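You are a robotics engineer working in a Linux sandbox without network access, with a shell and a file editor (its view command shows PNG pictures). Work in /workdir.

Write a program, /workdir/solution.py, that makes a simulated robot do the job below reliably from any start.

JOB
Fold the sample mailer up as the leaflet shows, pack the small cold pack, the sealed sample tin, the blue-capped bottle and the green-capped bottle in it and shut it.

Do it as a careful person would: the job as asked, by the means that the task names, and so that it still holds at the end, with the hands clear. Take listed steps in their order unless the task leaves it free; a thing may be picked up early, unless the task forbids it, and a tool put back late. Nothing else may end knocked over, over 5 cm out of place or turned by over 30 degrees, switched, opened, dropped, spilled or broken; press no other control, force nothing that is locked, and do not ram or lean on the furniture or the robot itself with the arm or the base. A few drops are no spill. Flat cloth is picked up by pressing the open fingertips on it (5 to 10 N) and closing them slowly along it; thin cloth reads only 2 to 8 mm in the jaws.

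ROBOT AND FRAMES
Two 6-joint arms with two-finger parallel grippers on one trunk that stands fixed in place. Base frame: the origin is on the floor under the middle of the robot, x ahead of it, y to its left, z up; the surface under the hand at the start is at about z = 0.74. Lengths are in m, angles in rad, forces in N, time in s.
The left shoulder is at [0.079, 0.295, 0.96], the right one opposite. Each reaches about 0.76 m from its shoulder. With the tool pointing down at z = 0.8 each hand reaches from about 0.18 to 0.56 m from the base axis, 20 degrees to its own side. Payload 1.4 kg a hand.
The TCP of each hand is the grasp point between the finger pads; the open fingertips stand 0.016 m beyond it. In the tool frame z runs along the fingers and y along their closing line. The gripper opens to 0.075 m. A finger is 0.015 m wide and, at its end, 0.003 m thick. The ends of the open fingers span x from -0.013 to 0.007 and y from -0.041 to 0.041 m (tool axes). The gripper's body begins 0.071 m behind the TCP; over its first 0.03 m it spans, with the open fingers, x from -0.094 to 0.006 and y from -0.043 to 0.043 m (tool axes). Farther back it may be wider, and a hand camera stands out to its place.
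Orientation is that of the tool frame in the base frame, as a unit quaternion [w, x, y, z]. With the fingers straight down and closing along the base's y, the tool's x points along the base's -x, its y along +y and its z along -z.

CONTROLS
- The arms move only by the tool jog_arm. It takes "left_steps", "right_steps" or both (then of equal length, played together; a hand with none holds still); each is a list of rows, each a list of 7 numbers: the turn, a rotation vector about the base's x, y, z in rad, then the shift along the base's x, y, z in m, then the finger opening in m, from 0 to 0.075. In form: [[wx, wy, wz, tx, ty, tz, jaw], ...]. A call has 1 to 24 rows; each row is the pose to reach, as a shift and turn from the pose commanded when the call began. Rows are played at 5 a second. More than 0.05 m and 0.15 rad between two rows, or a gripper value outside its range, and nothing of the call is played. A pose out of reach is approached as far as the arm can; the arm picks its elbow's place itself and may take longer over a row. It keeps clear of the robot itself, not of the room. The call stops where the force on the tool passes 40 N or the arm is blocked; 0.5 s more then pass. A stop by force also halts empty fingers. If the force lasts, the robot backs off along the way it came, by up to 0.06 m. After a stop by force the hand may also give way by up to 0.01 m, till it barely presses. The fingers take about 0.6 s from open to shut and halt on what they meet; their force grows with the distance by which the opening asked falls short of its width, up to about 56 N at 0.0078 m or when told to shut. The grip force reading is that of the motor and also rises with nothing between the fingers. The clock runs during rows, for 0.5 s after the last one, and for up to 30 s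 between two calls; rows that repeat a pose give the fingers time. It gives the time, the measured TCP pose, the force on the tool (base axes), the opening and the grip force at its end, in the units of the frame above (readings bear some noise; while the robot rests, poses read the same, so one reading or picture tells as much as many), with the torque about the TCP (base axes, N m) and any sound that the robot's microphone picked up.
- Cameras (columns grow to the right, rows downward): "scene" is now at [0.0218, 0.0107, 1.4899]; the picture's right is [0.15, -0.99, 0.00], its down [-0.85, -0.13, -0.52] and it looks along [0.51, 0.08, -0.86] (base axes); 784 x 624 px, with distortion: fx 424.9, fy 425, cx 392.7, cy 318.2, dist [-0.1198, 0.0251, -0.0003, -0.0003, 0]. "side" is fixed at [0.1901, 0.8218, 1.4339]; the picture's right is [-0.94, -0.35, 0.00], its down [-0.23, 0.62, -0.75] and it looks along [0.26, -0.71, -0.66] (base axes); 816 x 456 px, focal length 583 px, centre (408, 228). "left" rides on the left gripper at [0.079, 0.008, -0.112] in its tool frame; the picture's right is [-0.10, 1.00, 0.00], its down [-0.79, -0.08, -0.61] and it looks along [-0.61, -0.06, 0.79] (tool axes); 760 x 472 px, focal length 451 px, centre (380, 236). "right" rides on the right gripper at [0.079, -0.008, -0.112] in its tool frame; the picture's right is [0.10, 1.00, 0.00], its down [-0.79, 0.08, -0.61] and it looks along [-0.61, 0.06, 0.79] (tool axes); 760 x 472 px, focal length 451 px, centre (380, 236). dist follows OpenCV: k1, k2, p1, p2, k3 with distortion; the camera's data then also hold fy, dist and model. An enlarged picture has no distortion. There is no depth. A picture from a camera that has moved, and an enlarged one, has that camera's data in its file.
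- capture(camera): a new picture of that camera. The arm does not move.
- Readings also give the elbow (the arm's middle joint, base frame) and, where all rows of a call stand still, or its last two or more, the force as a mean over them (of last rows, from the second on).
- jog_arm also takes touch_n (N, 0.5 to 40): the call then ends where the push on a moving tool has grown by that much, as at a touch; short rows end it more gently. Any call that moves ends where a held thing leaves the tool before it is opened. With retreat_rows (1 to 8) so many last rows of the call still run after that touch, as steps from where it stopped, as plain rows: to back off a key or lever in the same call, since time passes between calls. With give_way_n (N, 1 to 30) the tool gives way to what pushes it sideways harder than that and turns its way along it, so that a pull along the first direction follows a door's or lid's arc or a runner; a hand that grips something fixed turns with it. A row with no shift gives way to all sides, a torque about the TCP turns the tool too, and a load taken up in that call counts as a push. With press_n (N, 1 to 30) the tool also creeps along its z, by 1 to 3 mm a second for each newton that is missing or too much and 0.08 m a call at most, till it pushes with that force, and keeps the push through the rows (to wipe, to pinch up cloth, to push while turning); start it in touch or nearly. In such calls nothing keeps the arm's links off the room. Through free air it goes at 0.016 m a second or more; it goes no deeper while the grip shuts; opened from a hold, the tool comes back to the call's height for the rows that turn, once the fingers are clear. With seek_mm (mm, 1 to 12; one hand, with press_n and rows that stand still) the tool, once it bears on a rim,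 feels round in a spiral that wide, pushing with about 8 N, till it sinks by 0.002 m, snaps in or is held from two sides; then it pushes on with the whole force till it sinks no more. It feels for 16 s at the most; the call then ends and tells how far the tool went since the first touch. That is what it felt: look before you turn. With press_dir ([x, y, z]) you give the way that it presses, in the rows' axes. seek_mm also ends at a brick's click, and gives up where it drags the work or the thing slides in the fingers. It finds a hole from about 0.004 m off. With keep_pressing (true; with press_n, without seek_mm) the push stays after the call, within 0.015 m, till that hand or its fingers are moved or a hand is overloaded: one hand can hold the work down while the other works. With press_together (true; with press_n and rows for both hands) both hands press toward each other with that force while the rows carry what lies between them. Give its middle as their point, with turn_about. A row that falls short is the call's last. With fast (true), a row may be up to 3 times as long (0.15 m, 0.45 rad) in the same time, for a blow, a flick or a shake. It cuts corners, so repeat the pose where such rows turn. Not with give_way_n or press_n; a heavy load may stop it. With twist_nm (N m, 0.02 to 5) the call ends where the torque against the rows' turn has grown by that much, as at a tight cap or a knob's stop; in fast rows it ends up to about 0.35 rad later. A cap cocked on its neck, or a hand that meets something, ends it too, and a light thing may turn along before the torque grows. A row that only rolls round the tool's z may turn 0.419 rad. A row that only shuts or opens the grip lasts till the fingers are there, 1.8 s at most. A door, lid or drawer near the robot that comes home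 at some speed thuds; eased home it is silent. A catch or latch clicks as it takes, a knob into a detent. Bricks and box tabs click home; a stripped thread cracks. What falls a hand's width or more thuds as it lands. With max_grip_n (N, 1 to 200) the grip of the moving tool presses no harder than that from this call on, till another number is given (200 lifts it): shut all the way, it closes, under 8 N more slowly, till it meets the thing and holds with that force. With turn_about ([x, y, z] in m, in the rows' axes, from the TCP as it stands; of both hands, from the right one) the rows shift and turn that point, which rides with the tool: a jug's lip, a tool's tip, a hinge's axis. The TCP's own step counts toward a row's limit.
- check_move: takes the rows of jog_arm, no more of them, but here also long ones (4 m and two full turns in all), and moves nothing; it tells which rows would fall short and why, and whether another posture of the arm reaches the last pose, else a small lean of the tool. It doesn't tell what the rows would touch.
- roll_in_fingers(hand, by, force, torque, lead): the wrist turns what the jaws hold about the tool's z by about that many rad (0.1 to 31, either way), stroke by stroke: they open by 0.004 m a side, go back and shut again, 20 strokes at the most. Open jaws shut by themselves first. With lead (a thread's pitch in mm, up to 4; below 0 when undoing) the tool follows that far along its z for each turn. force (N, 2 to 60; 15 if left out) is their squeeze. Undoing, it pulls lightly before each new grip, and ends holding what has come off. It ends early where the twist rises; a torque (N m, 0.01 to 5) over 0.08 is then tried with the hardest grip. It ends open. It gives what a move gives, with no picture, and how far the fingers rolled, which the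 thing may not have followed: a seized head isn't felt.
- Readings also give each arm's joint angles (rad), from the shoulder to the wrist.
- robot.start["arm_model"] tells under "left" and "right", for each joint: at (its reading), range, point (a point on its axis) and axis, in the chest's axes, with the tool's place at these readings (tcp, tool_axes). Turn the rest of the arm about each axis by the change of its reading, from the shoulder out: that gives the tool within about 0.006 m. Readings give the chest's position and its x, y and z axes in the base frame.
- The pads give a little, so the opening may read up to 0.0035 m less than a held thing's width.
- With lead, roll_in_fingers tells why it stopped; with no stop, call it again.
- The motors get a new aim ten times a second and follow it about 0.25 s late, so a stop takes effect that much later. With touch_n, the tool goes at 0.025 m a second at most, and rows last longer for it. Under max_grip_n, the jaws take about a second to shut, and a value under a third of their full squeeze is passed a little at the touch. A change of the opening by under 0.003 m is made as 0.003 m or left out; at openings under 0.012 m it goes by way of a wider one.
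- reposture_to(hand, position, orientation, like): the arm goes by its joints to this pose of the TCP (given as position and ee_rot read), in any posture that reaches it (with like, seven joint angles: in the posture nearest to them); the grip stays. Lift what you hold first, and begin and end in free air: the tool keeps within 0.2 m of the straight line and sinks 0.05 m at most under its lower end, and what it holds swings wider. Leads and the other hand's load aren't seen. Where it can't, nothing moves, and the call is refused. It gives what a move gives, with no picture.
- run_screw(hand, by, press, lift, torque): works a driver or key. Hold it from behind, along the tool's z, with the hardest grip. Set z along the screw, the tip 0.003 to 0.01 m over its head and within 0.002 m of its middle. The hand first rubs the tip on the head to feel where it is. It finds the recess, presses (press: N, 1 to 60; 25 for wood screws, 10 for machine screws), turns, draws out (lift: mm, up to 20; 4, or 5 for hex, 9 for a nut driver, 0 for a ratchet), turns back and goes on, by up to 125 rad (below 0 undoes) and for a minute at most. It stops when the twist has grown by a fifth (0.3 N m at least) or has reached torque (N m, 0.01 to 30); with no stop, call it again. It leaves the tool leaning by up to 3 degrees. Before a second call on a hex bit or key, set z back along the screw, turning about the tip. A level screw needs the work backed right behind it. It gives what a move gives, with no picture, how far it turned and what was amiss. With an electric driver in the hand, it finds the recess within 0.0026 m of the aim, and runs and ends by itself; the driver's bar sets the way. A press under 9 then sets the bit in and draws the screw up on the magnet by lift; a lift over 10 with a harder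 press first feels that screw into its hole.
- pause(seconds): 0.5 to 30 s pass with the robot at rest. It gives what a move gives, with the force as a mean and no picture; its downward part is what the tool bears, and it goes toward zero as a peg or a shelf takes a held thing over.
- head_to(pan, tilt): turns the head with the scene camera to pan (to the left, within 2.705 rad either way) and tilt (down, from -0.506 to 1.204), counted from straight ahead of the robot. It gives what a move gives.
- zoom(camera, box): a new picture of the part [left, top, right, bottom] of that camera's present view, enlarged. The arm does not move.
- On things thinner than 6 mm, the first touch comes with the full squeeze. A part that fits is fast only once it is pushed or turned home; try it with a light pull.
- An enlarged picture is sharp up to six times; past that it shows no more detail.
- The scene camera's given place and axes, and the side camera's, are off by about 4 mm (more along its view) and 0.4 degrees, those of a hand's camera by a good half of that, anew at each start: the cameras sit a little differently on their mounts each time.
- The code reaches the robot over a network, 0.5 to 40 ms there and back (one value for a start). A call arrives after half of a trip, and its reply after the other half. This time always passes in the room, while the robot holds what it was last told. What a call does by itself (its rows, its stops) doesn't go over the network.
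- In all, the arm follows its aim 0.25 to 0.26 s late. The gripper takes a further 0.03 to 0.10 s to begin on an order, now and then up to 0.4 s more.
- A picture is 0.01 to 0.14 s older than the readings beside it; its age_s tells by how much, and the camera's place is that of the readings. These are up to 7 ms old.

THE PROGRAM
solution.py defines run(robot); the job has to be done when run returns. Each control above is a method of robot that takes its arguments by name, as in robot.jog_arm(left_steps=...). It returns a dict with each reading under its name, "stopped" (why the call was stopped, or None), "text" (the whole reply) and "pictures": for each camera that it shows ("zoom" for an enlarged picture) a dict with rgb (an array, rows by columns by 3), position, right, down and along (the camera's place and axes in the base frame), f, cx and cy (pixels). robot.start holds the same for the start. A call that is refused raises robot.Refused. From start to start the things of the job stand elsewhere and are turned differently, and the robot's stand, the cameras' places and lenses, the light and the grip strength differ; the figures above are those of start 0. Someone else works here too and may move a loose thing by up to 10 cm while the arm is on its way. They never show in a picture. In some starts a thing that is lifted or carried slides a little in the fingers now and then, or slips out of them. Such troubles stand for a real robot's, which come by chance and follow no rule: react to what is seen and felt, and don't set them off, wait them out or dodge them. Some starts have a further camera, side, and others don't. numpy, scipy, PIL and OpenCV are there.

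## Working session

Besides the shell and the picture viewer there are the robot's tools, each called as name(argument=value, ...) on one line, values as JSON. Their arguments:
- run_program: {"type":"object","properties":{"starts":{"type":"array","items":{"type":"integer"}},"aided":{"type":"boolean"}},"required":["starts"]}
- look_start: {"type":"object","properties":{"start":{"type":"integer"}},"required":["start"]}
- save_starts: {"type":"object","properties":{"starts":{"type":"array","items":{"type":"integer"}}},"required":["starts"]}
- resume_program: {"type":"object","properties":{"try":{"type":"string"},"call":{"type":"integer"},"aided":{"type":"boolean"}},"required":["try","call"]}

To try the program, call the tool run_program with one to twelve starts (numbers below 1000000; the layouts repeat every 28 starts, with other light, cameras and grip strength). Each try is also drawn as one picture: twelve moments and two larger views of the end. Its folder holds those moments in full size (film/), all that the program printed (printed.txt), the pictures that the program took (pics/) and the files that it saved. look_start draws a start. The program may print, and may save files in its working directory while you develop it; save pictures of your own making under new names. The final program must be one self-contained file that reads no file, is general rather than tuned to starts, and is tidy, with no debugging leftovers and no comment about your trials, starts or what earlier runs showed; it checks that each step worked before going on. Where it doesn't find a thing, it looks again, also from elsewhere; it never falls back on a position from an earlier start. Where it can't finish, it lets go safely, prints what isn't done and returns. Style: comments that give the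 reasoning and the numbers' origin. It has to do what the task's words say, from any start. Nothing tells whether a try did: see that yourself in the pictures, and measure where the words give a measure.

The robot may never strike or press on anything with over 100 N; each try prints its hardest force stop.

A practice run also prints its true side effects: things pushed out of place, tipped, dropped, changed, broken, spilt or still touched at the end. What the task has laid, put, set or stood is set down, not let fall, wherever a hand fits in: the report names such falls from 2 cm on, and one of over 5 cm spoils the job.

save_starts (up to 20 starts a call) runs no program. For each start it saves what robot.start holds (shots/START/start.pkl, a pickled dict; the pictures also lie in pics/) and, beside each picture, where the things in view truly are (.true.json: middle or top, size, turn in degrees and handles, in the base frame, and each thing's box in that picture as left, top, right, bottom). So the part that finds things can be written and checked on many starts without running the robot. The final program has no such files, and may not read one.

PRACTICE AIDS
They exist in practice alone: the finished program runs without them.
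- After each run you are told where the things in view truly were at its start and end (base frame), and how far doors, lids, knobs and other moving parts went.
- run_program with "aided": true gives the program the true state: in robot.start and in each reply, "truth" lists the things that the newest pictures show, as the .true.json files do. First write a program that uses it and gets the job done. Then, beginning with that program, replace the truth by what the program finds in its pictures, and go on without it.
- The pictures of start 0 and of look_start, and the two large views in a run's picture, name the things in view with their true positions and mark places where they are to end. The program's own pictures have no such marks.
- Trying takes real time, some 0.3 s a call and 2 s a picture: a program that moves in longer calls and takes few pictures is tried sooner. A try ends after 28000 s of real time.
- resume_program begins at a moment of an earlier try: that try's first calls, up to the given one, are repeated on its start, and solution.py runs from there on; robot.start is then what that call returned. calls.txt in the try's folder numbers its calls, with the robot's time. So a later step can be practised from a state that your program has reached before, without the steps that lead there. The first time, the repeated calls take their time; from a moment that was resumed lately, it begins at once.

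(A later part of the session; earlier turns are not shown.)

```bash
cd /workdir && sed -n 1,420p dev/job.py
```

```text
def wrench(force, arm_of_force):
    return np.r_[force, np.cross(arm_of_force, force)]


def lean(arm, out=0, back=0, yaw=0):
    """Fingers down; the hand leans out to its own side and back toward the robot (degrees)."""
    return ry(-back) @ rx(-arm.side * out) @ rz(-arm.side * yaw) @ DOWN


def facing(away, out, back=0):
    """Fingers that close along the level direction away, the hand leaning that way and toward the robot."""
    s = np.sign(away[1])
    return rz(np.degrees(np.arctan2(-s * away[0], s * away[1]))) @ ry(-back) @ rx(-s * out) @ DOWN


class Mailer:
    def __init__(self):
        self.origin, self.yaw = np.array([0.4, 0, TABLE]), 0.0
        self.angles = dict.fromkeys(list(PANELS)[1:], 0.0)
        self.loose = []

    @property
    def R(self):
        return rz(self.yaw)

    def at(self, *point):
        return self.origin + self.R @ point / 1000

    def local(self, p):
        return self.R.T @ (p - self.origin) * 1000

    def on(self, panel, point, **angles):
        """Where a point of the flat blank is now, and how its panel is turned."""
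        R, t = panel_frames({**self.angles, **angles})[panel]
        return self.at(*(R @ point + t)), self.R @ R

    def solids(self, shapes=None):
        Rm = self.R
        return [self.origin + ((shapes or SLABS)[name] @ R.T + t) @ Rm.T / 1000 for name, (R, t) in panel_frames(self.angles).items()]

    def fit(self, picture, evidence, panels):
        """Move the model until its outline is the card's; gives the share of the outline that lies on an edge."""
        start = np.array([*self.origin[:2] * 1000, self.yaw, *(self.angles[p] for p in panels)])

        def put(v, shapes):
            self.origin, self.yaw = np.array([v[0] / 1000, v[1] / 1000, TABLE]), v[2]
            self.angles.update(zip(panels, v[3:]))
            return self.solids(shapes)
        def overlap(v):
            return picture.cover(evidence, put(v, SLABS))[0] - 10 * np.abs(v - start)[3:].sum()
        v = climb(overlap, start, [16, 16, 6] + [0] * len(panels), 2)[0]
        for axis, panel in zip(np.eye(len(v))[3:], panels):
            # Seen from one place, a panel has the same outline at two angles; only the ears and the lid are ever bent backward.
            least = -70 if panel.endswith('ear') else -32 if panel == 'lid' else -6
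            v = max((v + d * axis for d in range(-140, 141, 10) if least < v @ axis + d < 125), key=overlap, default=v)
        v = climb(overlap, v, [8, 8, 3] + [8] * len(panels), 2)[0]
        prior = np.r_[0.001, 0.001, 0.001, [0.01] * len(panels)]
        for r in (30, 30, 20, 20, 12, 12, 8, 5):
            mask = cv2.morphologyEx(picture.cover(evidence, put(v, SLABS))[1], cv2.MORPH_CLOSE, np.ones((7, 7))).astype(np.float32)
            ends = picture.project(np.concatenate(put(v, RIMS))).reshape(-1, 2, 2)
            uv, n = ends[:, 0], unit((ends[:, 1] - ends[:, 0]) @ [[0, 1], [-1, 0]] + 1e-9)
            s = np.arange(-r, r + 1.0)
            inside = picture.sample(mask, uv[:, None] + np.array([-1.5, 1.5])[:, None] * n[:, None])
            n *= np.sign(inside[:, :1] - inside[:, 1:])
            # Along each normal the edge is where the evidence summed from inside is greatest.
            sums = picture.sample(evidence, uv[:, None] + s[:, None] * n[:, None]).cumsum(1)
            top = sums > sums.max(1, keepdims=True) - 0.6
            rim = np.abs(inside[:, 0] - inside[:, 1]) > 0.9
            ok = rim & (sums.max(1) > np.maximum(sums[:, 0], sums[:, -1]) + 1.5) & (top.sum(1) < 7)
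            y = ((top * (s + 0.5)).sum(1) / top.sum(1))[ok]
            J = np.stack([((picture.project(np.concatenate(put(v + d, RIMS))[::2]) - uv) * n).sum(1)[ok] * 100 for d in 0.01 * np.eye(len(v))], 1)
            w = np.ones(len(y))
            for _ in range(6):
                H = J.T @ (J * w[:, None]) + np.diag(prior)
                x = np.linalg.solve(H, J.T @ (w * y) + prior * (start - v))
                w = 1 / (1 + ((y - J @ x) / (r / 3)) ** 2) ** 2
            v = v + x * min(1, 15 / np.abs(x).max(initial=1e-9))
        # An angle that the outline hardly shows stays as expected.
        self.sd = np.sqrt(np.diag(np.linalg.inv(H)))
        put(np.where(self.sd < 2.5, v, start), SLABS)
        shown = rim & (picture.sample(np.abs(evidence), uv[:, None] + np.array([-4, 4])[:, None] * n[:, None]).min(1) > 0.5)
        return (np.abs(y) < 3)[shown[ok]].sum() / max(shown.sum(), 1)

    def printed_angle(self, picture):
        """The lid's angle by the blue frame that is printed on it, or None if that is not seen."""
        def contrast(lid):
            R, t = panel_frames({**self.angles, 'lid': lid})['lid']
            inner, line, outer = (picture.sample(picture.blue, picture.project(self.origin + (P @ R.T + t) @ self.R.T / 1000)[None]).mean() for P in FRAMES)
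            return line - max(inner, outer)
        lid = max(range(35, 97), key=contrast)
        print('  frame', lid, round(float(contrast(lid)), 2), round(float(contrast(91)), 2))  #dev
        return lid if contrast(lid) > 0.2 else None


SLABS = {name: np.array([(*p, z) for p in panel[3] for z in (0, 3)]) for name, panel in PANELS.items()}


def rim(outline):
    """Pairs of points, a short way apart, every 4 mm along both faces' edges."""
    corners = np.array(outline, float)
    return np.array([(*(a + (t + dt) * unit(b - a)), z) for a, b in zip(corners, np.roll(corners, -1, 0))
                     for t in np.arange(2, np.linalg.norm(b - a), 4) for z in (0, 3) for dt in (0, 0.1)])


RIMS = {name: rim(panel[3]) for name, panel in PANELS.items()}
FRAMES = [rim(rectangle(129 - d, 215.7 + d, 80.3 + d))[::4] for d in (-3.5, 0, 3.5)]
SIGHTS = [(-.03, .12, .10, 0, 15, 20), (-.04, .06, .07, 35, 10, 0), (0, .12, .07, 40, 0, 60), (.02, .04, .08, 10, 35, 40),
          (-.07, .0, .07, 0, 0, -20), (-.06, .1, .07, 0, 30, 90), (0.02, .1, .06, 20, 40, -10)]
PALM = np.array([0.006, 0, -0.087])
PARK = np.array([0.3, 0.48, 0.96])
STEEP, FLAT = (22, 30, 14), (6, -2, -10, 38, 46, 54)
# Panels that are small enough for a fingertip on them to drag the blank (mm).
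DRAG_POINTS = np.array([(x, s * y, 2) for x, y in ((0, 135), (87, 122), (-87, 122), (175, 115), (175, 45), (250, 55), (-87, 55), (87, 55))
                        for s in (1, -1)])

MARKS = np.array([(x, s * y, 2) for x, y in ((55, 0), (284, 70), (198, 148), (48, 238), (-48, 238), (-117, 135)) for s in (1, -1)])


class Job:
    def __init__(self, robot):
        self.rig = Rig(robot)
        self.box = Mailer()
        self.items = the_items()
        self.head = self.holder = None
        self.head_shift, self.head_turn = np.zeros(3), np.eye(3)
        self.backdrop = np.zeros(GRID.shape[:2], np.float32)

    # ------------------------------------------------------------ looking

    def park(self, *arms):
        """The hands wait beside the table's top as the head sees it."""
        arms = arms or self.rig.arms
        for a in arms:
            a.bias[:] = 0
        self.rig.move({a: [(PARK * [1, a.side, 1], DOWN)] for a in arms}, speed=0.22)
        for a in arms:
            if a.unsure:
                self.rig.reposture(a)

    def picture(self, points):
        """An enlarged picture from the head of the part of its view that holds these points."""
        uv, size = self.head.project(points), np.array(self.head.rgb.shape[1::-1])
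        half = min(((np.ptp(uv, axis=0) + 40) / size).max(), 1) * size / 2
        middle = np.clip((uv.min(0) + uv.max(0)) / 2, half, size - half)
        box = np.r_[middle - half, middle + half].round().astype(int).tolist()
        picture = Picture(self.rig.call('zoom', camera='scene', box=box)['pictures']['zoom'])
        picture.c, picture.R = picture.c + self.head_shift, self.head_turn @ picture.R
        return picture

    def look(self, *panels):
        """Fit the mailer's place and the angles of these panels to its outline in a new picture."""
        box = self.box
        panels = list(dict.fromkeys(box.loose + list(panels)))
        for _ in range(3):
            before = box.origin
            picture = self.picture(np.concatenate(box.solids()))
            share = box.fit(picture, picture.card_evidence(self.backdrop), panels)
            if np.linalg.norm(box.origin - before) < 0.03 and share > 0.6:
                break
        self.share = share
        return picture

    def survey(self):
        """Find the blank, the table's edges, the leaflet and the things to pack."""
        rig, box = self.rig, self.box
        self.park()
        corners = np.array([(x, y, TABLE) for x in (0.2, 0.85) for y in (-0.58, 0.58)])
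        for pan, tilt in ((0.0, 1.0), (0.3, 1.1), (-0.3, 0.9)):
            rig.call('head_to', pan=pan, tilt=tilt)
            self.head = View(rig.call('capture', camera='scene')['pictures']['scene'])
            picture = self.picture(corners)
            share, box.origin, box.yaw = find_blank(picture)
            if share > 0.6:
                break
        else:
            raise Failed('the flat mailer was not found')
        self.backdrop = find_backdrop(picture, box, *find_table(picture))
        picture = self.look()
        c, R = fit_camera(picture, box.origin + EDGE_POINTS @ box.R.T, EDGE_NORMALS @ box.R.T, (6, 4, 3, 3))[:2]
        self.head_shift, self.head_turn = c - picture.c, R @ picture.R.T
        print('head', self.head_shift * 1000, np.degrees(rotvec(self.head_turn)))
        picture = self.picture(corners)
        self.edge, self.sides = find_table(picture)
        self.backdrop = find_backdrop(picture, box, self.edge, self.sides)
        self.leaflet = GRID[self.backdrop == PAPER][:, 0].min(initial=0.9)
        # The base stays on the table, and the hands do their work where they can lean every way.
        self.turned = np.array([max(0.38, self.edge + 0.06), -0.01, TABLE])
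        self.home = np.array([np.clip(self.edge + 0.08, 0.43, 0.46), 0, TABLE])
        print('table', self.edge, self.sides, self.leaflet)

    def hand_picture(self, arm):
        # A picture lags the readings, so the hand rests first.
        self.rig.pause()
        picture = Picture(self.rig.call('capture', camera=arm.name)['pictures'][arm.name])
        picture.mount = arm.mount(picture)
        picture.c, picture.R = arm.camera(picture.mount, arm.q)
        return picture

    def views(self):
        """Pictures of the table: from the head, then from the hands for what an arm or the lid may hide."""
        yield self.picture(np.array([(x, y, TABLE) for x in (self.edge, 0.8) for y in self.sides]))
        for y, z, back in ((0.48, 0.96, 0), (0.3, 0.92, -12)):
            for arm in self.rig.arms:
                self.rig.go(arm, [0.3, y * arm.side, z], lean(arm, 0, back))
                picture = self.hand_picture(arm)
                self.park(arm)
                yield picture

    def find_items(self, items):
        # The bottles come first: their caps tell them from the tin, which is as white as they are.
        missing = items[::-1]
        for picture in self.views():
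            missing = [item for item in missing
                       if not item.find(picture, self.backdrop, [i.centre for i in self.items if i is not item and i.centre is not None])]
            print('  items', [(round(float(i.score), 2), round(getattr(i, 'fill', 0), 2)) for i in items])
            if not missing:
                return
        raise Failed(f'the {missing[0].name} was not found')

    def calibrate(self, arm):
        """The hand camera looks at the flat blank from several sides, which tells where the hand truly is."""
        rig, box, s = self.rig, self.box, arm.side
        seen_at = [box.origin, box.yaw]

        def step():
            seen_at[:] = box.origin, box.yaw
            arm.sights, arm.cal = [], 0 * arm.cal
            x, y, _ = box.at(60, 0, 0)
            middle = np.array([np.clip(x - 0.06, 0.34, 0.44), 0.5 * y, TABLE])
            for x, y, z, out, back, yaw in SIGHTS:
                rig.go(arm, middle + [x, y * s, z], rx(-s * out) @ ry(-back) @ rz(-s * yaw) @ DOWN, 0, speed=0.2)
                if sight(self.hand_picture(arm), arm, box.origin, box.R):
                    print(arm.calibrate().round(1))
            self.park(arm)
        # The sights only count if nobody has moved the blank meanwhile.
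        self.until(lambda: len(arm.sights) >= 4 and self.lies_at(*seen_at, 0.004, 1.5), step, f'the {arm.name} hand camera does not see the blank')

    # ------------------------------------------------------------ making room

    def room(self):
        """For each cell of the grid, its distance from all that the mailer and the low hands will sweep."""
        box, blank = self.box, [p[3] for p in PANELS.values()]
        swept = [(blank, box.origin + t * (self.turned - box.origin), box.yaw + t * (90 - box.yaw)) for t in np.linspace(0, 1, 16)]
        sides = [p[3] for name, p in PANELS.items() if name.endswith(('outer wall', 'inner wall'))]
        swept += [(sides, self.turned + t * (self.home - self.turned), 90 - 90 * t) for t in np.linspace(0, 1, 16)]
        swept += [([rectangle(-245, 400, 65)], self.turned + [0.075, 0, 0], 90), ([rectangle(-360, 360, 62)], self.home + [0.025, 0, 0], 90)]
        free = np.ones(GRID.shape[:2], np.uint8)
        for polygons, origin, yaw in swept:
            paint(free, polygons, yaw, (origin[:2] - GRID[0, 0]) / CELL, 0)
        return cv2.distanceTransform(free, cv2.DIST_L2, 5) * CELL

    def make_room(self):
        """What lies in the way, or so far off that only a flat grasp reaches it, is set aside."""
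        awkward, moved = [], {}

        def done():
            self.find_items(self.items)
            room = self.room()
            awkward.clear()
            for item in sorted(self.items, key=lambda i: -abs(i.centre[1])):
                outline = np.concatenate(item.solids(*item.centre[:2], item.yaw))[:, :2]
                cells = np.clip((outline - GRID[0, 0]) / CELL, 0, np.array(room.shape) - 1).astype(int)
                clear = room[cells[:, 0], cells[:, 1]].min() > 0.01 and self.plan_grasp(self.hand_for(item), item, STEEP)
                if not clear and np.linalg.norm(item.centre - moved.get(item, 0)) > 0.025:
                    awkward.append(item)
            return not awkward

        def step():
            item = awkward[0]
            arm, pitch = self.pick(item, STEEP + FLAT)
            p, Q = self.free_place(arm, item, pitch)
            self.set_down(arm, item, p, Q)
            moved[item] = item.centre
            self.park(arm)
        self.until(done, step, 'there is no room to fold the mailer', 10)

    def hand_for(self, item):
        return self.rig.arms[int(item.centre[1] < 0)]

    def free_place(self, arm, item, pitch):
        """The nearest place for the held thing that is out of the way and easy to take it from again."""
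        reach = arm.distance(GRID)
        margin = np.min([self.room() - 0.06, GRID[..., 0] - self.edge - 0.05, GRID[..., 1] - self.sides[0] - 0.04, self.sides[1] - 0.04 - GRID[..., 1],
                         cv2.distanceTransform((np.abs(self.backdrop) != 1).astype(np.uint8), cv2.DIST_L2, 5) * CELL - 0.1,
                         reach - 0.2 - 0.004 * pitch, 0.47 + 0.0035 * min(pitch, 22) - reach, GRID[..., 0] - 0.335, 0.5 - np.abs(GRID[..., 1]), arm.side * GRID[..., 1]]
                        + [np.linalg.norm(GRID - i.centre[:2], axis=-1) - 0.09 for i in self.items if i is not item], 0)
        score = np.minimum(margin, 0.005) - 0.02 * np.linalg.norm(GRID - item.centre[:2], axis=-1)
        for k in np.argsort(-score.ravel())[:3000:15]:
            p = np.r_[GRID.reshape(-1, 2)[k], TABLE + item.grip_z]
            heading = np.degrees(np.arctan2(*(p - arm.points[0])[1::-1]))
            if all(arm.can_grasp(p, rz(heading) @ ry(-lean_back) @ DOWN) for lean_back in (pitch, 14 if p[0] < 0.4 else 30)):
                break
        print('aside', item.name, p, margin.ravel()[k].round(3))
        return p, rz(heading) @ ry(-pitch) @ DOWN

    def set_down(self, arm, item, p, Q):
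        rig = self.rig
        rig.move({arm: [(p + 0.04 * UP, Q), (p + 0.012 * UP,)]})
        rig.settle(arm, within=0.003)
        rig.go(arm, p + 0.001 * UP, speed=0.015, hold=1)
        arm.laden = False
        rig.go(arm, jaw=min(item.width + 0.02, 0.075), hold=3)
        rig.go(arm, p + 0.07 * UP)
        item.centre = p - item.grip_z * UP

    # ------------------------------------------------------------ the flat blank

    def turn_blank(self):
        box = self.box

        def step():
            self.drag(self.turned, 90)
            self.park()
            box.origin, box.yaw = (box.origin + 2 * self.planned[0]) / 3, (box.yaw + 2 * self.planned[1]) / 3
        self.look()
        for within, degrees, tries in ((0.02, 5, 6), (0.03, 10, 4)):
            if self.repeat(lambda: self.lies_at(self.turned, 90, within, degrees), step, tries):
                return
        raise Failed('the blank could not be turned')

    def lies_at(self, origin, yaw, within, degrees):
        return np.linalg.norm(self.box.origin - origin) < within and abs(self.box.yaw - yaw) < degrees

    def lift_edges(self):
        """The front wall and the flap get enough of a set for a fingertip to go under them."""
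        box = self.box
        # The hands roll most freely at x = 0.41; the front wall's notch leaves no edge within 11 mm of the middle.
        far = box.origin[0] > 0.405
        for arm, panel, edge, need in ((self.rig.right, 'front wall', (-119.3, 30 if far else -40), 14), (self.rig.left, 'flap', (284, 20 if far else -20), 17)):
            def step():
                self.span_fold(arm, edge, (np.sign(edge[0]), 0))
                self.park(arm)
            box.loose.append(panel)
            self.until(lambda: box.angles[panel] > need, step, f'the {panel} could not be lifted', 7)

    def drag_tracks(self, origin, yaw):
        """The two fingertips' tracks for as much of the way as one drag can go."""
        box = self.box
        start, end = box.origin + DRAG_POINTS @ box.R.T / 1000, origin + DRAG_POINTS @ rz(yaw).T / 1000
        best = -1, None
        for share in (1, 0.8, 0.6, 0.45, 0.3, 0.2):
            steps = np.linspace(0, share, 7)
            for k, lead in enumerate(DRAG_POINTS):
                track = np.array([start[k] + t * (end[k] - start[k]) + (DRAG_POINTS - lead) @ rz(box.yaw + t * (yaw - box.yaw)).T / 1000
                                  for t in steps])
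                x, y = track[..., 0], track[..., 1]
                marks = np.array([track[i, k] + (MARKS - lead) @ rz(box.yaw + t * (yaw - box.yaw)).T / 1000 for i, t in enumerate(steps)])[..., 0]
                middle, farthest = marks[:, 0], marks.max(1)
                if middle.min() < min(middle[0], self.edge + 0.04) - 0.001 or farthest.max() > max(farthest[0], self.leaflet - 0.01) + 0.001:
                    continue
                usable = [(x.min(0) > max(self.edge + 0.015, 0.26)) & (a.distance(track).max(0) < 0.58) & ((a.side * y).min(0) > -0.1) for a in self.rig.arms]
                away = np.maximum(np.diff(x, axis=0), 0).sum(0)
                apart = (y[:, :, None] - y[:, None] - 0.2 * np.abs(x[:, :, None] - x[:, None])).min(0)
                fit = usable[0][:, None] & usable[1] & (apart > 0.13)
                score = np.where(fit, 1 + 0.3 * share + np.minimum(apart, 0.22) - 2 * np.maximum(away, away[:, None]), -1)
                pair = np.unravel_index(score.argmax(), score.shape)
                if score[pair] > best[0]:
                    best = score[pair], [track[:, i] for i in pair], share, DRAG_POINTS[list(pair)].tolist(), away[list(pair)], apart[pair]
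        if best[1] is None:
            raise Failed('no hold on the blank')
        print('drag', best[2:])
        self.planned = best[1][0][-1] - rz(box.yaw + best[2] * (yaw - box.yaw)) @ best[3][0] / 1000, box.yaw + best[2] * (yaw - box.yaw)
        return dict(zip(self.rig.arms, best[1]))

    def drag(self, origin, yaw):
        rig = self.rig
        tracks = self.drag_tracks(origin, yaw)
        rig.move({a: [(T[0] + [0, 0, 0.06], lean(a, 20, np.interp(a.distance(T).max(), [0.45, 0.61], [0, 32]), 60), 0), (T[0] + [0, 0, 0.008],)]
                  for a, T in tracks.items()})
        rig.settle(*rig.arms, within=0.003)
        down = np.array([0, 0, -6.0])
        rig.move({a: [(T[0],), (None, None, None, down)] for a, T in tracks.items()}, speed=0.012, hold=1)
        paths = {}
        for a, T in tracks.items():
            pull = 5 * unit(np.gradient(T, axis=0) + 1e-9) * min(1, np.linalg.norm(T[-1] - T[0]) / 0.01)
            pull[:, 0] = np.minimum(pull[:, 0], 1.5)
            paths[a] = [(p, None, None, down + f) for p, f in zip(T, pull)]
        rig.move(paths, speed=0.06, hold=1)
        print('  dragged', [(a.force, (a.pose()[0] - tracks[a][-1]) * 1000) for a in rig.arms])
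        # A fingertip that is to go away from the robot stays up to 3 cm behind; it is aimed that much farther.
        lag = {a: (T[-1] - a.pose()[0])[0] for a, T in tracks.items()}
        if max(lag.values()) > 0.008:
            rig.move({a: [(a.aim[0] + [d + 0.006, 0, 0], None, None, a.push)] for a, d in lag.items() if d > 0.008}, speed=0.06, hold=1)
            print('  dragged', [(a.force, (a.pose()[0] - tracks[a][-1]) * 1000) for a in rig.arms])
        rig.move({a: [(a.pose()[0], None, None, down / 2), (a.pose()[0] + [0, 0, 0.002],), (a.pose()[0] + [0, 0, 0.06],)] for a in rig.arms})

    def span_fold(self, arm, edge, away, back=12, grip=12, N=18):
        """edge: a point of the panel's free edge; away: the direction from its crease to that edge."""
        rig, box = self.rig, self.box
        away = box.R @ [*away, 0]
        axis = np.cross(away, UP)
        Q0 = rot(axis * np.radians(-2.4)) @ facing(away, 0, back)
        s = -np.sign(Q0[:, 1] @ away)
        inner = lambda Q, w: Q @ [0.007, s * w / 2, 0]
        pivot = box.at(*edge, 2) - 0.0705 * away
        p = pivot - inner(Q0, 0.075)
        rig.move({arm: [(p + 0.06 * UP, Q0, 0.075), (p + 0.007 * UP,)]})
        rig.settle(arm)
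        rig.move({arm: [(p,), (None, None, None, wrench(-10 * UP, Q0 @ [0.007, 0, 0]))]}, speed=0.012, hold=1)
        rig.go(arm, pivot - inner(Q0, 0.0705), push=wrench(-N * UP, inner(Q0, 0.03)))
        arm.jaw = 0
        rig.go(arm, push=arm.push, hold=5, max_grip_n=grip)
        w = np.clip(arm.width, 0.066, 0.072)
        print('  span', arm.width, end='')
        path = []
        for turn in np.arange(5, 41, 5):
            Q = rot(axis * np.radians(turn)) @ Q0
            path.append((pivot - inner(Q, w), Q, 0, wrench(-N * UP, inner(Q, w)) + np.r_[0, 0, 0, axis * 0.2 * min(turn / 25, 1)]))
        rig.move({arm: path}, hold=1)
        print('  top', arm.width)
        arm.jaw = 0.075
        rig.go(arm, push=arm.push, hold=1, max_grip_n=200)
        rig.move({arm: [(arm.aim[0] + 0.002 * UP,), (arm.aim[0] + 0.03 * UP + 0.005 * away,), (p + 0.06 * UP, Q0)]})

    def on_wall(self, side, y, angle, r, out, force=0):
        """A point of a path: the shut fingertips on the outer face of the front (side -1) or back wall."""
        box, a = self.box, np.radians(angle)
        along, normal = np.array([side * np.cos(a), 0, np.sin(a)]), np.array([-side * np.sin(a), 0, np.cos(a)])
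        clear = 1.5 + 3 * abs(np.sin(np.radians(angle + out)))
```

```bash
cd /workdir && sed -n 420,760p dev/job.py
```

```text
        clear = 1.5 + 3 * abs(np.sin(np.radians(angle + out)))
        return box.at(*([54 * side, y, 1.5] + r * along - clear * normal)), facing(side * box.R[:, 0], out), 0, force * box.R @ normal

    def wall_arc(self, side, y, first, last, rest):
        """The path that takes a wall from one angle to another; rest: where it would stay by itself."""
        path = []
        for angle in np.linspace(first, last, 2 + int(abs(last - first) / 12)):
            r = np.interp(angle, [60, 140], [56, 52])
            out = np.interp(angle, *(([25, 60, 140], [55, 55, 52]) if side < 0 else ([45, 90, 140], [70, 52, 44])))
            path.append(self.on_wall(side, y, angle, r, out, np.clip(angle - rest, 0, 13 + 0.35 * angle) * 5 / r))
        return path

    def press_at(self, arm, point, Q, N, first=None, come=np.zeros(3), high=0.1):
        rig = self.rig
        p = self.box.at(*point) + (0.003 * abs(Q[2, 1]) + 0.007 * abs(Q[2, 0])) * UP
        rig.move({arm: [(p + come + high * UP, Q if first is None else first, 0), (p + come + 0.012 * UP,), (p + 0.008 * UP, Q)]})
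        rig.settle(arm, within=0.003)
        rig.move({arm: [(p - 0.001 * UP,), (None, None, None, -N * UP)]}, speed=0.012, hold=1)
        print('  hold', self.box.local(arm.pose()[0]), arm.force)

    def let_up(self, arm, *shifts, Q=None):
        p = arm.pose()[0]
        self.rig.move({arm: [(p,), (p + 0.008 * UP, Q)] + [(p + d,) for d in shifts]})

    def crease(self, side, y, angle, seconds):
        rig, box = self.rig, self.box
        pusher = rig.arms[side < 0]
        Q, need = pusher.aim[1], (13 + 0.35 * angle) * 5 / 52
        extra = 0
        for k in range(6):
            x, _, z = box.local(pusher.pose()[0])
            r = np.hypot(side * x - 54, z - 1.5)
            now = np.degrees(np.arctan2(z - 1.5, side * x - 54) + 2 / r)
            print('  wall', round(now), round(r), round(extra, 1), pusher.force)
            if k and now > angle - 2:
                break
            extra = min(extra + (0.5 * np.radians(angle - now) * r if k else 0), 17)
            p, _, _, push = self.on_wall(side, y, angle, np.clip(r, 48, 55), 45, need + extra)
            rig.move({pusher: [(p, Q, 0, push)]}, speed=0.04, hold=1)
        self.peek(box.at(0, 0, 40), half=200)
        rig.pause(seconds)
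        rest = 0.667 * (angle - 12)
        rig.move({pusher: self.wall_arc(side, y, angle - 8, rest - 20, rest + 10)}, speed=0.08)

    def slip_under(self, arm, edge, away):
        rig = self.rig
        rig.move({arm: [(edge + 0.01 * away + 0.05 * UP, facing(away, 55), 0), (edge + 0.01 * away + 0.014 * UP,)]})
        rig.settle(arm, within=0.003)
        rig.go(arm, edge + 0.008 * away + 0.0075 * UP, speed=0.015)
        rig.settle(arm)
        rig.go(arm, edge - 0.008 * away + 0.009 * UP, speed=0.02)
        print('  under', self.box.local(arm.pose()[0]), arm.force)

    def raise_back(self, y=-30):
        rig, box = self.rig, self.box
        L, R = rig.arms
        X = box.R[:, 0]
        rest = box.angles['back wall']
        rig.move({L: [(box.at(295, y, 80), facing(X, 58), 0)]})
        self.press_at(R, (-28, y, 3), facing(-X, 33), 22)
        if rest < 35:
            rig.go(L, box.at(295, y, 15))
            rig.settle(L)
            swing = [self.on_wall(1, y, a, np.interp(a, [14, 108], [200, 208]), np.interp(a, [44, 108], [60, 45]), 1) for a in np.linspace(14, 116, 10)]
            back = [self.on_wall(1, y, a, 205, out) for a, out in ((85, 52), (70, 58), (55, 64), (40, 68))]
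            rig.move({L: [(box.at(260, y, 12),)] + swing + swing[-1:] * 5 + back}, speed=0.09)
            rest = 42
        rig.go(L, box.at(190, y, 60), facing(X, 70), speed=0.09)
        self.peek(box.at(0, 0, 40), half=200)
        rig.move({L: [(box.at(130, y, 36),)] + self.wall_arc(1, y, 40, 136, rest)}, speed=0.06)
        box.angles.update({'back wall': 88, 'lid': -22, 'left back ear': -43, 'right back ear': -43})
        self.crease(1, y, 156, 25)
        self.let_up(R, 0.1 * UP - 0.05 * X)
        rig.go(L, box.at(200, y, 90), facing(X, 55))
        self.park()

    def over_the_lid(self):
        """While the mailer lies across, the left hand's way between its own side and the base."""
        box = self.box
        return [(box.at(x, -30, 260), facing(box.R[:, 0], 0, 40)) for x in (190, -15)]

    def raise_front(self, y=-30):
        rig, box = self.rig, self.box
        L, R = rig.arms
        X = box.R[:, 0]
        rest = box.angles['front wall']
        rig.move({L: self.over_the_lid() + [(box.at(-15, y, 150), facing(X, 0, 22), 0)], R: [(box.at(-132, y, 60), facing(-X, 55), 0)]})
        self.press_at(L, (17, -10, 3), facing(X, 0, 27), 15, come=-0.025 * X)
        self.slip_under(R, box.at(-118, y, 0), -X)
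        rig.move({R: self.wall_arc(-1, y, 25, 138, rest)}, speed=0.06)
        box.angles.update({'front wall': 92, 'left front ear': -43, 'right front ear': -43})
        self.crease(-1, y, 155, 25)
        self.let_up(L, 0.1 * UP - 0.025 * X)
        rig.move({R: [(box.at(-140, -10, 80),), (PARK * [1, -1, 1], DOWN)], L: self.over_the_lid()[::-1]})
        self.park()

    def on_front(self, arm, y, angle=88, r=42):
        """The pose of a hand that holds the front wall from its top edge."""
        box, a = self.box, np.radians(angle)
        return box.at(-54 - r * np.cos(a), y, 1.5 + r * np.sin(a)), box.R @ ry(angle - 90) @ lean(arm, 25, 0, 90)

    def take_front(self, arm, y):
        rig = self.rig
        p, Q = self.on_front(arm, y)
        rig.move({arm: [(p - 0.06 * Q[:, 2], Q, 0.04), (p,)]})
        rig.settle(arm, within=0.003)
        arm.jaw = 0
        rig.go(arm, hold=4, max_grip_n=200)
        print('  pinch', arm.width)
        if not 0.0008 < arm.width < 0.006:
            raise Stopped('the front wall was missed')
        arm.laden = True

    def leave_front(self, arm):
        p, Q = arm.aim
        arm.laden = False
        self.rig.move({arm: [(None,), (None, None, 0.03), (None,), (None,), (p - 0.06 * Q[:, 2],)]})

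    def carry(self, arm, origin, yaw, y=-20):
        rig, box = self.rig, self.box
        self.take_front(arm, y)
        path = []
        for box.origin, box.yaw in zip(np.linspace(box.origin, origin, 12), np.linspace(box.yaw, yaw, 12)):
            p, Q = self.on_front(arm, y)
            path.append((p + 0.006 * UP, Q))
        rig.move({arm: path + [(p + 0.002 * UP,)]}, speed=0.08)
        rig.settle(arm, within=0.003)
        self.leave_front(arm)

    def on_ear(self, arm, end, angle, Q, force=True, r=41):
        """A point of a path: the shut fingertips on the outer face of a front (end -1) or back ear."""
        box, s, a = self.box, arm.side, np.radians(angle)
        r, z = np.interp(angle, [90, 150], [r, 38]), np.interp(angle, [80, 120], [22, 17])
        wall = np.radians(box.angles['front wall' if end < 0 else 'back wall'])
        along, normal = np.array([-end * np.sin(a), s * np.cos(a), 0]), np.array([-end * np.cos(a), -s * np.sin(a), 0])
        clear = 1.5 + 6 * abs(Q[:, 0] @ normal) + 3 * abs(Q[:, 1] @ normal)
        p = np.array([end * (54 + z / np.tan(wall)), s * 100.2, z]) + r * along - clear * normal
        return box.at(*p), box.R @ Q, 0, force * np.clip(angle + 25, 0, 22 + 0.35 * angle) * 1.5 / r * box.R @ normal

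    def fold_ear(self, arm, end):
        rig, box = self.rig, self.box
        aside = box.R @ [0, 0.05 * arm.side, 0]
        if end > 0:
            first = min(box.angles[arm.name + ' back ear'], 0)
            p = box.at(71 - 45 * np.sin(np.radians(first)), 126 * arm.side, 22)
            turn = lambda a: lean(arm, 60, np.interp(a, [-40, 0], [16, 8]))
            rig.move({arm: [(p + 1.4 * aside + 0.05 * UP, box.R @ turn(first), 0), (p + aside,)]})
            rig.settle(arm, within=0.003)
            rig.move({arm: [(p,), self.on_ear(arm, end, first, turn(first), r=36)]}, speed=0.05)
            rig.track(arm, [self.on_ear(arm, end, a, turn(a), r=np.interp(a, [30, 90], [36, 32])) for a in np.linspace(first, 90, 9)[1:]], speed=0.05)
            print('  ear1', box.local(arm.pose()[0]), box.local(arm.aim[0]))  #dev
            self.peek(box.at(0, 100 * arm.side, 30), half=150)  #dev
            bent = box.local(arm.pose()[0])[0] < 36
            rig.pause(1)
            arm.bias[:] = 0
            rig.move({arm: [self.on_ear(arm, end, a, turn(a), False, 32) for a in (60, 30, 5)]}, speed=0.08)
            rig.go(arm, arm.aim[0] + 1.2 * aside + 0.02 * UP)
            self.peek(box.at(0, 100 * arm.side, 30), half=150)  #dev
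            if not bent:
                return
            first, last, turn = -5, 142, lambda a: lean(arm, 36, 27, 88)
            rig.go(arm, R=box.R @ turn(0))
        else:
            first, last = box.angles[arm.name + ' front ear'] - 22, 147
            turn = lambda a: lean(arm, 42, np.interp(a, [40, 140], [20, -8]), np.interp(a, [90, 160], [90, 60]))
        p, Q = self.on_ear(arm, end, first, turn(first))[:2]
        rig.move({arm: [(p + aside + 0.04 * UP, Q, 0), (p + 0.4 * aside,), (p,)]})
        rig.track(arm, [self.on_ear(arm, end, a, turn(a)) for a in [*np.arange(first + 22, last - 8, 16), last, last]], speed=0.06)
        self.peek(box.at(0, 100 * arm.side, 30), half=150)  #dev
        rig.pause(15)
        arm.bias[:] = 0
        rig.move({arm: [self.on_ear(arm, end, a, turn(a), False) for a in (115, 90, 65)]}, speed=0.08)
        rig.go(arm, arm.aim[0] + 1.2 * aside + 0.04 * UP)

    def straighten(self, arm):
        rig, box, s = self.rig, self.box, arm.side
        rig.move({arm: [(box.at(0, 170 * s, 190), box.R @ lean(arm, 45, 38)), (box.at(150, 125 * s, 190),), (box.at(150, 65 * s, 182),)]})
        rig.move({arm: [(box.at(55, 65 * s, 188),)]}, speed=0.08, hold=2)
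        print('  nudge', box.local(arm.pose()[0]), arm.force)
        rig.move({arm: [(box.at(115, 65 * s, 186),), (box.at(115, 150 * s, 195),), (box.at(0, 200 * s, 150),)]}, speed=0.08)

    def beside(self, arm, y, z, out, jaw=0, push=(0, 0), back=22, x=-8):
        """A point of a path at the arm's own side wall; y, z: where the outer fingertip is."""
        box, s = self.box, arm.side
        Q = box.R @ rx(-s * out) @ ry(-back) @ DOWN
        return box.at(x, s * y, z) - s * jaw / 2 * Q[:, 1], Q, jaw, box.R @ [0, s * push[0], push[1]]

    def follow(self, holder):
        """The box goes with the hand that holds it."""
        box = self.box
        p, Q = holder.pose()
        box.yaw = self.grasp[1] + np.degrees(rotvec(Q @ self.grasp[2].T)[2])
        box.origin[:2] = (p - box.R @ self.grasp[0] / 1000)[:2]

    def swing_side(self, arm, holder):
        rig, box = self.rig, self.box
        p = holder.aim[0]
        rig.move({arm: [self.beside(arm, 260, 70, 55, back=5, x=-22), self.beside(arm, 256, 13, 55, back=5, x=-22)], holder: [(None,), (p + 0.028 * UP,)]})
        rig.settle(arm, holder, within=0.003)
        rig.go(arm, *self.beside(arm, 222, 10, 55, back=5, x=-22), speed=0.05)
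        rig.move({holder: [(p,), (None, None, None, -12 * UP)]}, speed=0.04)
        self.follow(holder)
        path = []
        for angle in np.linspace(10, 90, 8):
            a, r = np.radians(angle), np.interp(angle, [10, 90], [121, 112])
            path.append(self.beside(arm, 103.3 + r * np.cos(a) + 4 * np.sin(a), 1.5 + r * np.sin(a) - 3 * np.cos(a), np.interp(angle, [50, 90], [55, 45]),
                                    push=(-np.sin(a), np.cos(a)), back=min(22, angle / 2), x=np.interp(angle, [10, 90], [-22, -8])))
        rig.move({arm: path}, speed=0.08)
        self.follow(holder)
        path = []
        for angle in np.arange(0, 106, 15):
            a, r = np.radians(angle), 38
            path.append(self.beside(arm, 103.3 - r * np.sin(a) + 4 * np.cos(a), 66.4 + r * np.cos(a) + 4 * np.sin(a), np.interp(angle, [0, 90], [45, 30]),
                                    push=(-3.5 * np.cos(a), -3.5 * np.sin(a))))
        rig.track(arm, path, speed=0.06)
        self.peek(box.at(0, 100 * arm.side, 50), half=150)
        rig.pause(10)
        arm.bias[:] = 0
        rig.move({arm: [self.beside(arm, 85, 95, 36), self.beside(arm, 125, 100, 45), self.beside(arm, 180, 82, 45)]}, speed=0.1)

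    def astride(self, arm, y, z, out, jaw, push=(0, 0), back=45):
        """As beside, but y, z: where the inner fingertip is. The hand leans back so that its palm is over the wall's top."""
        p, Q, _, push = self.beside(arm, y, z, out, 0, push, back, 28)
        return p + arm.side * jaw / 2 * Q[:, 1], Q, jaw, push

    def roll_side(self, arm, holder):
        rig, box = self.rig, self.box
        rig.go(arm, *self.astride(arm, 155, 102, 45, 0.07), hold=3)
        for part in ([(100, 102, 36, 0.07, (-1, -0.5)), (64, 94, 26, 0.07, (-1, -1.5))],
                     [(56, 78, 19, 0.07, (0, -2.5)), (54, 63, 12, 0.066, (0, -3))],
                     [(55, 44, 6, 0.054, (0, -3))], [(63, 30, 2, 0.044, (0, -2))], [(76, 22, 0, 0.03, (0, -1))]):
            self.follow(holder)
            rig.track(arm, [self.astride(arm, *k) for k in part], speed=0.05)
            print('  roll', box.local(arm.pose()[0]), box.local(arm.aim[0]), arm.width, arm.force)
            self.peek(box.at(0, 100 * arm.side, 50), half=130)
        arm.bias[:] = 0
        rig.move({arm: [self.astride(arm, 86, 21, 0, 0.02), self.astride(arm, 91, 21, 0, 0.013)]})
        self.seat_side(arm)

    def seat_side(self, arm):
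        rig, box, s = self.rig, self.box, arm.side
        for k in range(3):
            rig.go(arm, *self.astride(arm, 99, 21, 0, 0), hold=5, max_grip_n=200)
            print('  squeezed', box.local(arm.pose()[0]), arm.width, arm.force)
            self.peek(box.at(0, 100 * s, 50), half=130)
            if arm.width < 0.0105:
                break
            rig.move({arm: [self.astride(arm, 82, 20, 0, 0.024, (0, -3))]}, hold=2)
        p, Q = self.astride(arm, 99, 17, 0, 0, back=51)[:2]
        rig.go(arm, p, Q, push=wrench(-18 * UP, Q @ PALM), hold=3, max_grip_n=8)
        print('  pressed', box.local(arm.pose()[0]), box.local(arm.pose()[0] + arm.pose()[1] @ PALM), arm.width, arm.force)
        self.peek(box.at(0, 100 * s, 50), half=130)
        rig.go(arm, None, None, 0.014, wrench(-22 * UP, Q @ PALM), hold=3)
        print('  pressed', box.local(arm.pose()[0]), box.local(arm.pose()[0] + arm.pose()[1] @ PALM), arm.width, arm.force)
        self.peek(box.at(0, 100 * s, 50), half=130)
        rig.move({arm: [(None, None, 0.026), (box.at(10, 99 * s, 100), Q), (box.at(-10, 160 * s, 120),)]}, max_grip_n=200)

    def plan_grasp(self, arm, item, pitches):
        """The handiest grasp that the arm reaches; the jaws square up a thing that lies askew between them."""
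        p = item.centre + item.grip_z * UP
        bearing = np.degrees(np.arctan2(*(p - arm.points[0])[1::-1]))
        options = []
        for flip, askew in itertools.product((0, 180), range(-40, 41, 10)):
            heading = bearing + askew if item.round else (item.yaw + flip + askew - bearing + 180) % 360 - 180 + bearing
            if abs(heading - bearing) < 112 and (item.width < 0.03 or abs(askew) <= 20):
                options += [(abs(askew) / 10 + abs(pitch - 22) / 10 + abs(roll) / 5 + abs(heading - bearing) / 60, heading, pitch, roll)
                            for pitch in pitches for roll in (0, 8 * np.sign(bearing - heading))]
        for _, heading, pitch, roll in sorted(options):
            Q = rz(heading) @ rx(roll) @ ry(-pitch) @ DOWN
            if arm.can_grasp(p, Q):
                print('  grasp', item.name, round(heading), round(item.yaw), pitch, roll)
                return p, Q, pitch
        return None

    def pick(self, item, pitches):
        """Take the thing up; the hand camera has the last word on where it is."""
        rig, arm = self.rig, self.hand_for(item)
        for _ in range(4):
            plan = self.plan_grasp(arm, item, pitches)
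            if not plan:
                raise Failed(f'the {item.name} is out of reach')
            p, Q, pitch = plan
            # From here the hand camera has the whole thing in view, ahead of the fingers.
            hover = p + Q @ HOVER + 0.012 * UP
            rig.move({arm: [(hover + 0.04 * UP, Q, 0.075), (hover,)]})
            expected = item.centre
            if not item.fit(self.hand_picture(arm), self.backdrop, [*item.centre[:2], item.yaw]):
                print('  not seen', item.fill)
                break
            print('  found', item.name, (item.centre - expected) * 1000, item.yaw, item.fill)
            plan = self.plan_grasp(arm, item, pitches)
            if not plan:
                break
            if np.linalg.norm(item.centre - expected) > 0.02:
                continue
            p, Q, pitch = plan
            rig.move({arm: [(p + 0.05 * UP, Q), (p + 0.028 * UP,)]})
            rig.settle(arm, within=0.003)
            rig.go(arm, p, speed=0.03)
            rig.settle(arm)
            arm.jaw = 0
            rig.go(arm, hold=8, max_grip_n=20)
            print('  picked', arm.width, (arm.pose()[0] - p) * 1000)
            if not arm.holds(item):
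                break
            arm.laden = True
            rig.go(arm, p + 0.04 * UP)
            return arm, pitch
        raise Stopped(f'the {item.name} was missed')

    def place(self, arm, item, pitch):
        rig, box = self.rig, self.box
        y, z = item.y, item.z + 1000 * (item.grip_z + BOARD)
        Q = box.R @ ry(-pitch) @ DOWN
        rig.move({arm: [(box.at(-10, 240 * arm.side, 55), Q), (box.at(-10, 190 * arm.side, 112),), (box.at(0, y, 110),), (box.at(0, y, 85),)]})
        rig.settle(arm)
        rig.go(arm, box.at(2, y, z + 22), speed=0.06)
        print('  lowered', box.local(arm.pose()[0]), box.local(arm.aim[0]), arm.width, arm.force)  #dev
        if (arm.pose()[0] - arm.aim[0])[2] > 0.01:
            raise Stopped(f'the {item.name} is caught on something')
        rig.go(arm, box.at(7, y, z + 8), speed=0.03)
        rig.settle(arm)
        rig.go(arm, box.at(7, y, z + 1), speed=0.015, hold=1)
        print('  placed', box.local(arm.pose()[0]), arm.width, arm.force)  #dev
        arm.laden = False
        rig.go(arm, jaw=item.width + 0.007, hold=3)
        rig.go(arm, box.at(0, y, 100), speed=0.08)
        rig.go(arm, box.at(-20, 200 * arm.side, 130))
        item.centre = box.at(7, y, 0)

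    def bend_flap(self, arm):
        rig, box, s = self.rig, self.box, arm.side
        x, z = unit([1, -s, 0]), unit([-1, -s, 0])

        def hold(lid, flap):
            p, R = box.on('flap', (258, 62 * s, 1.5), lid=lid, flap=flap)
            return p, R @ np.c_[x, np.cross(z, x), z]
        first = box.angles['lid'], box.angles['flap']
        p, Q = hold(*first)
        rig.move({arm: [(box.at(20, 200 * s, 200), box.R @ lean(arm, 45, 20, -40), 0.075), (p + box.R @ [0, 0.06 * s, 0], Q), (p,)]})
        rig.settle(arm, within=0.003)
```

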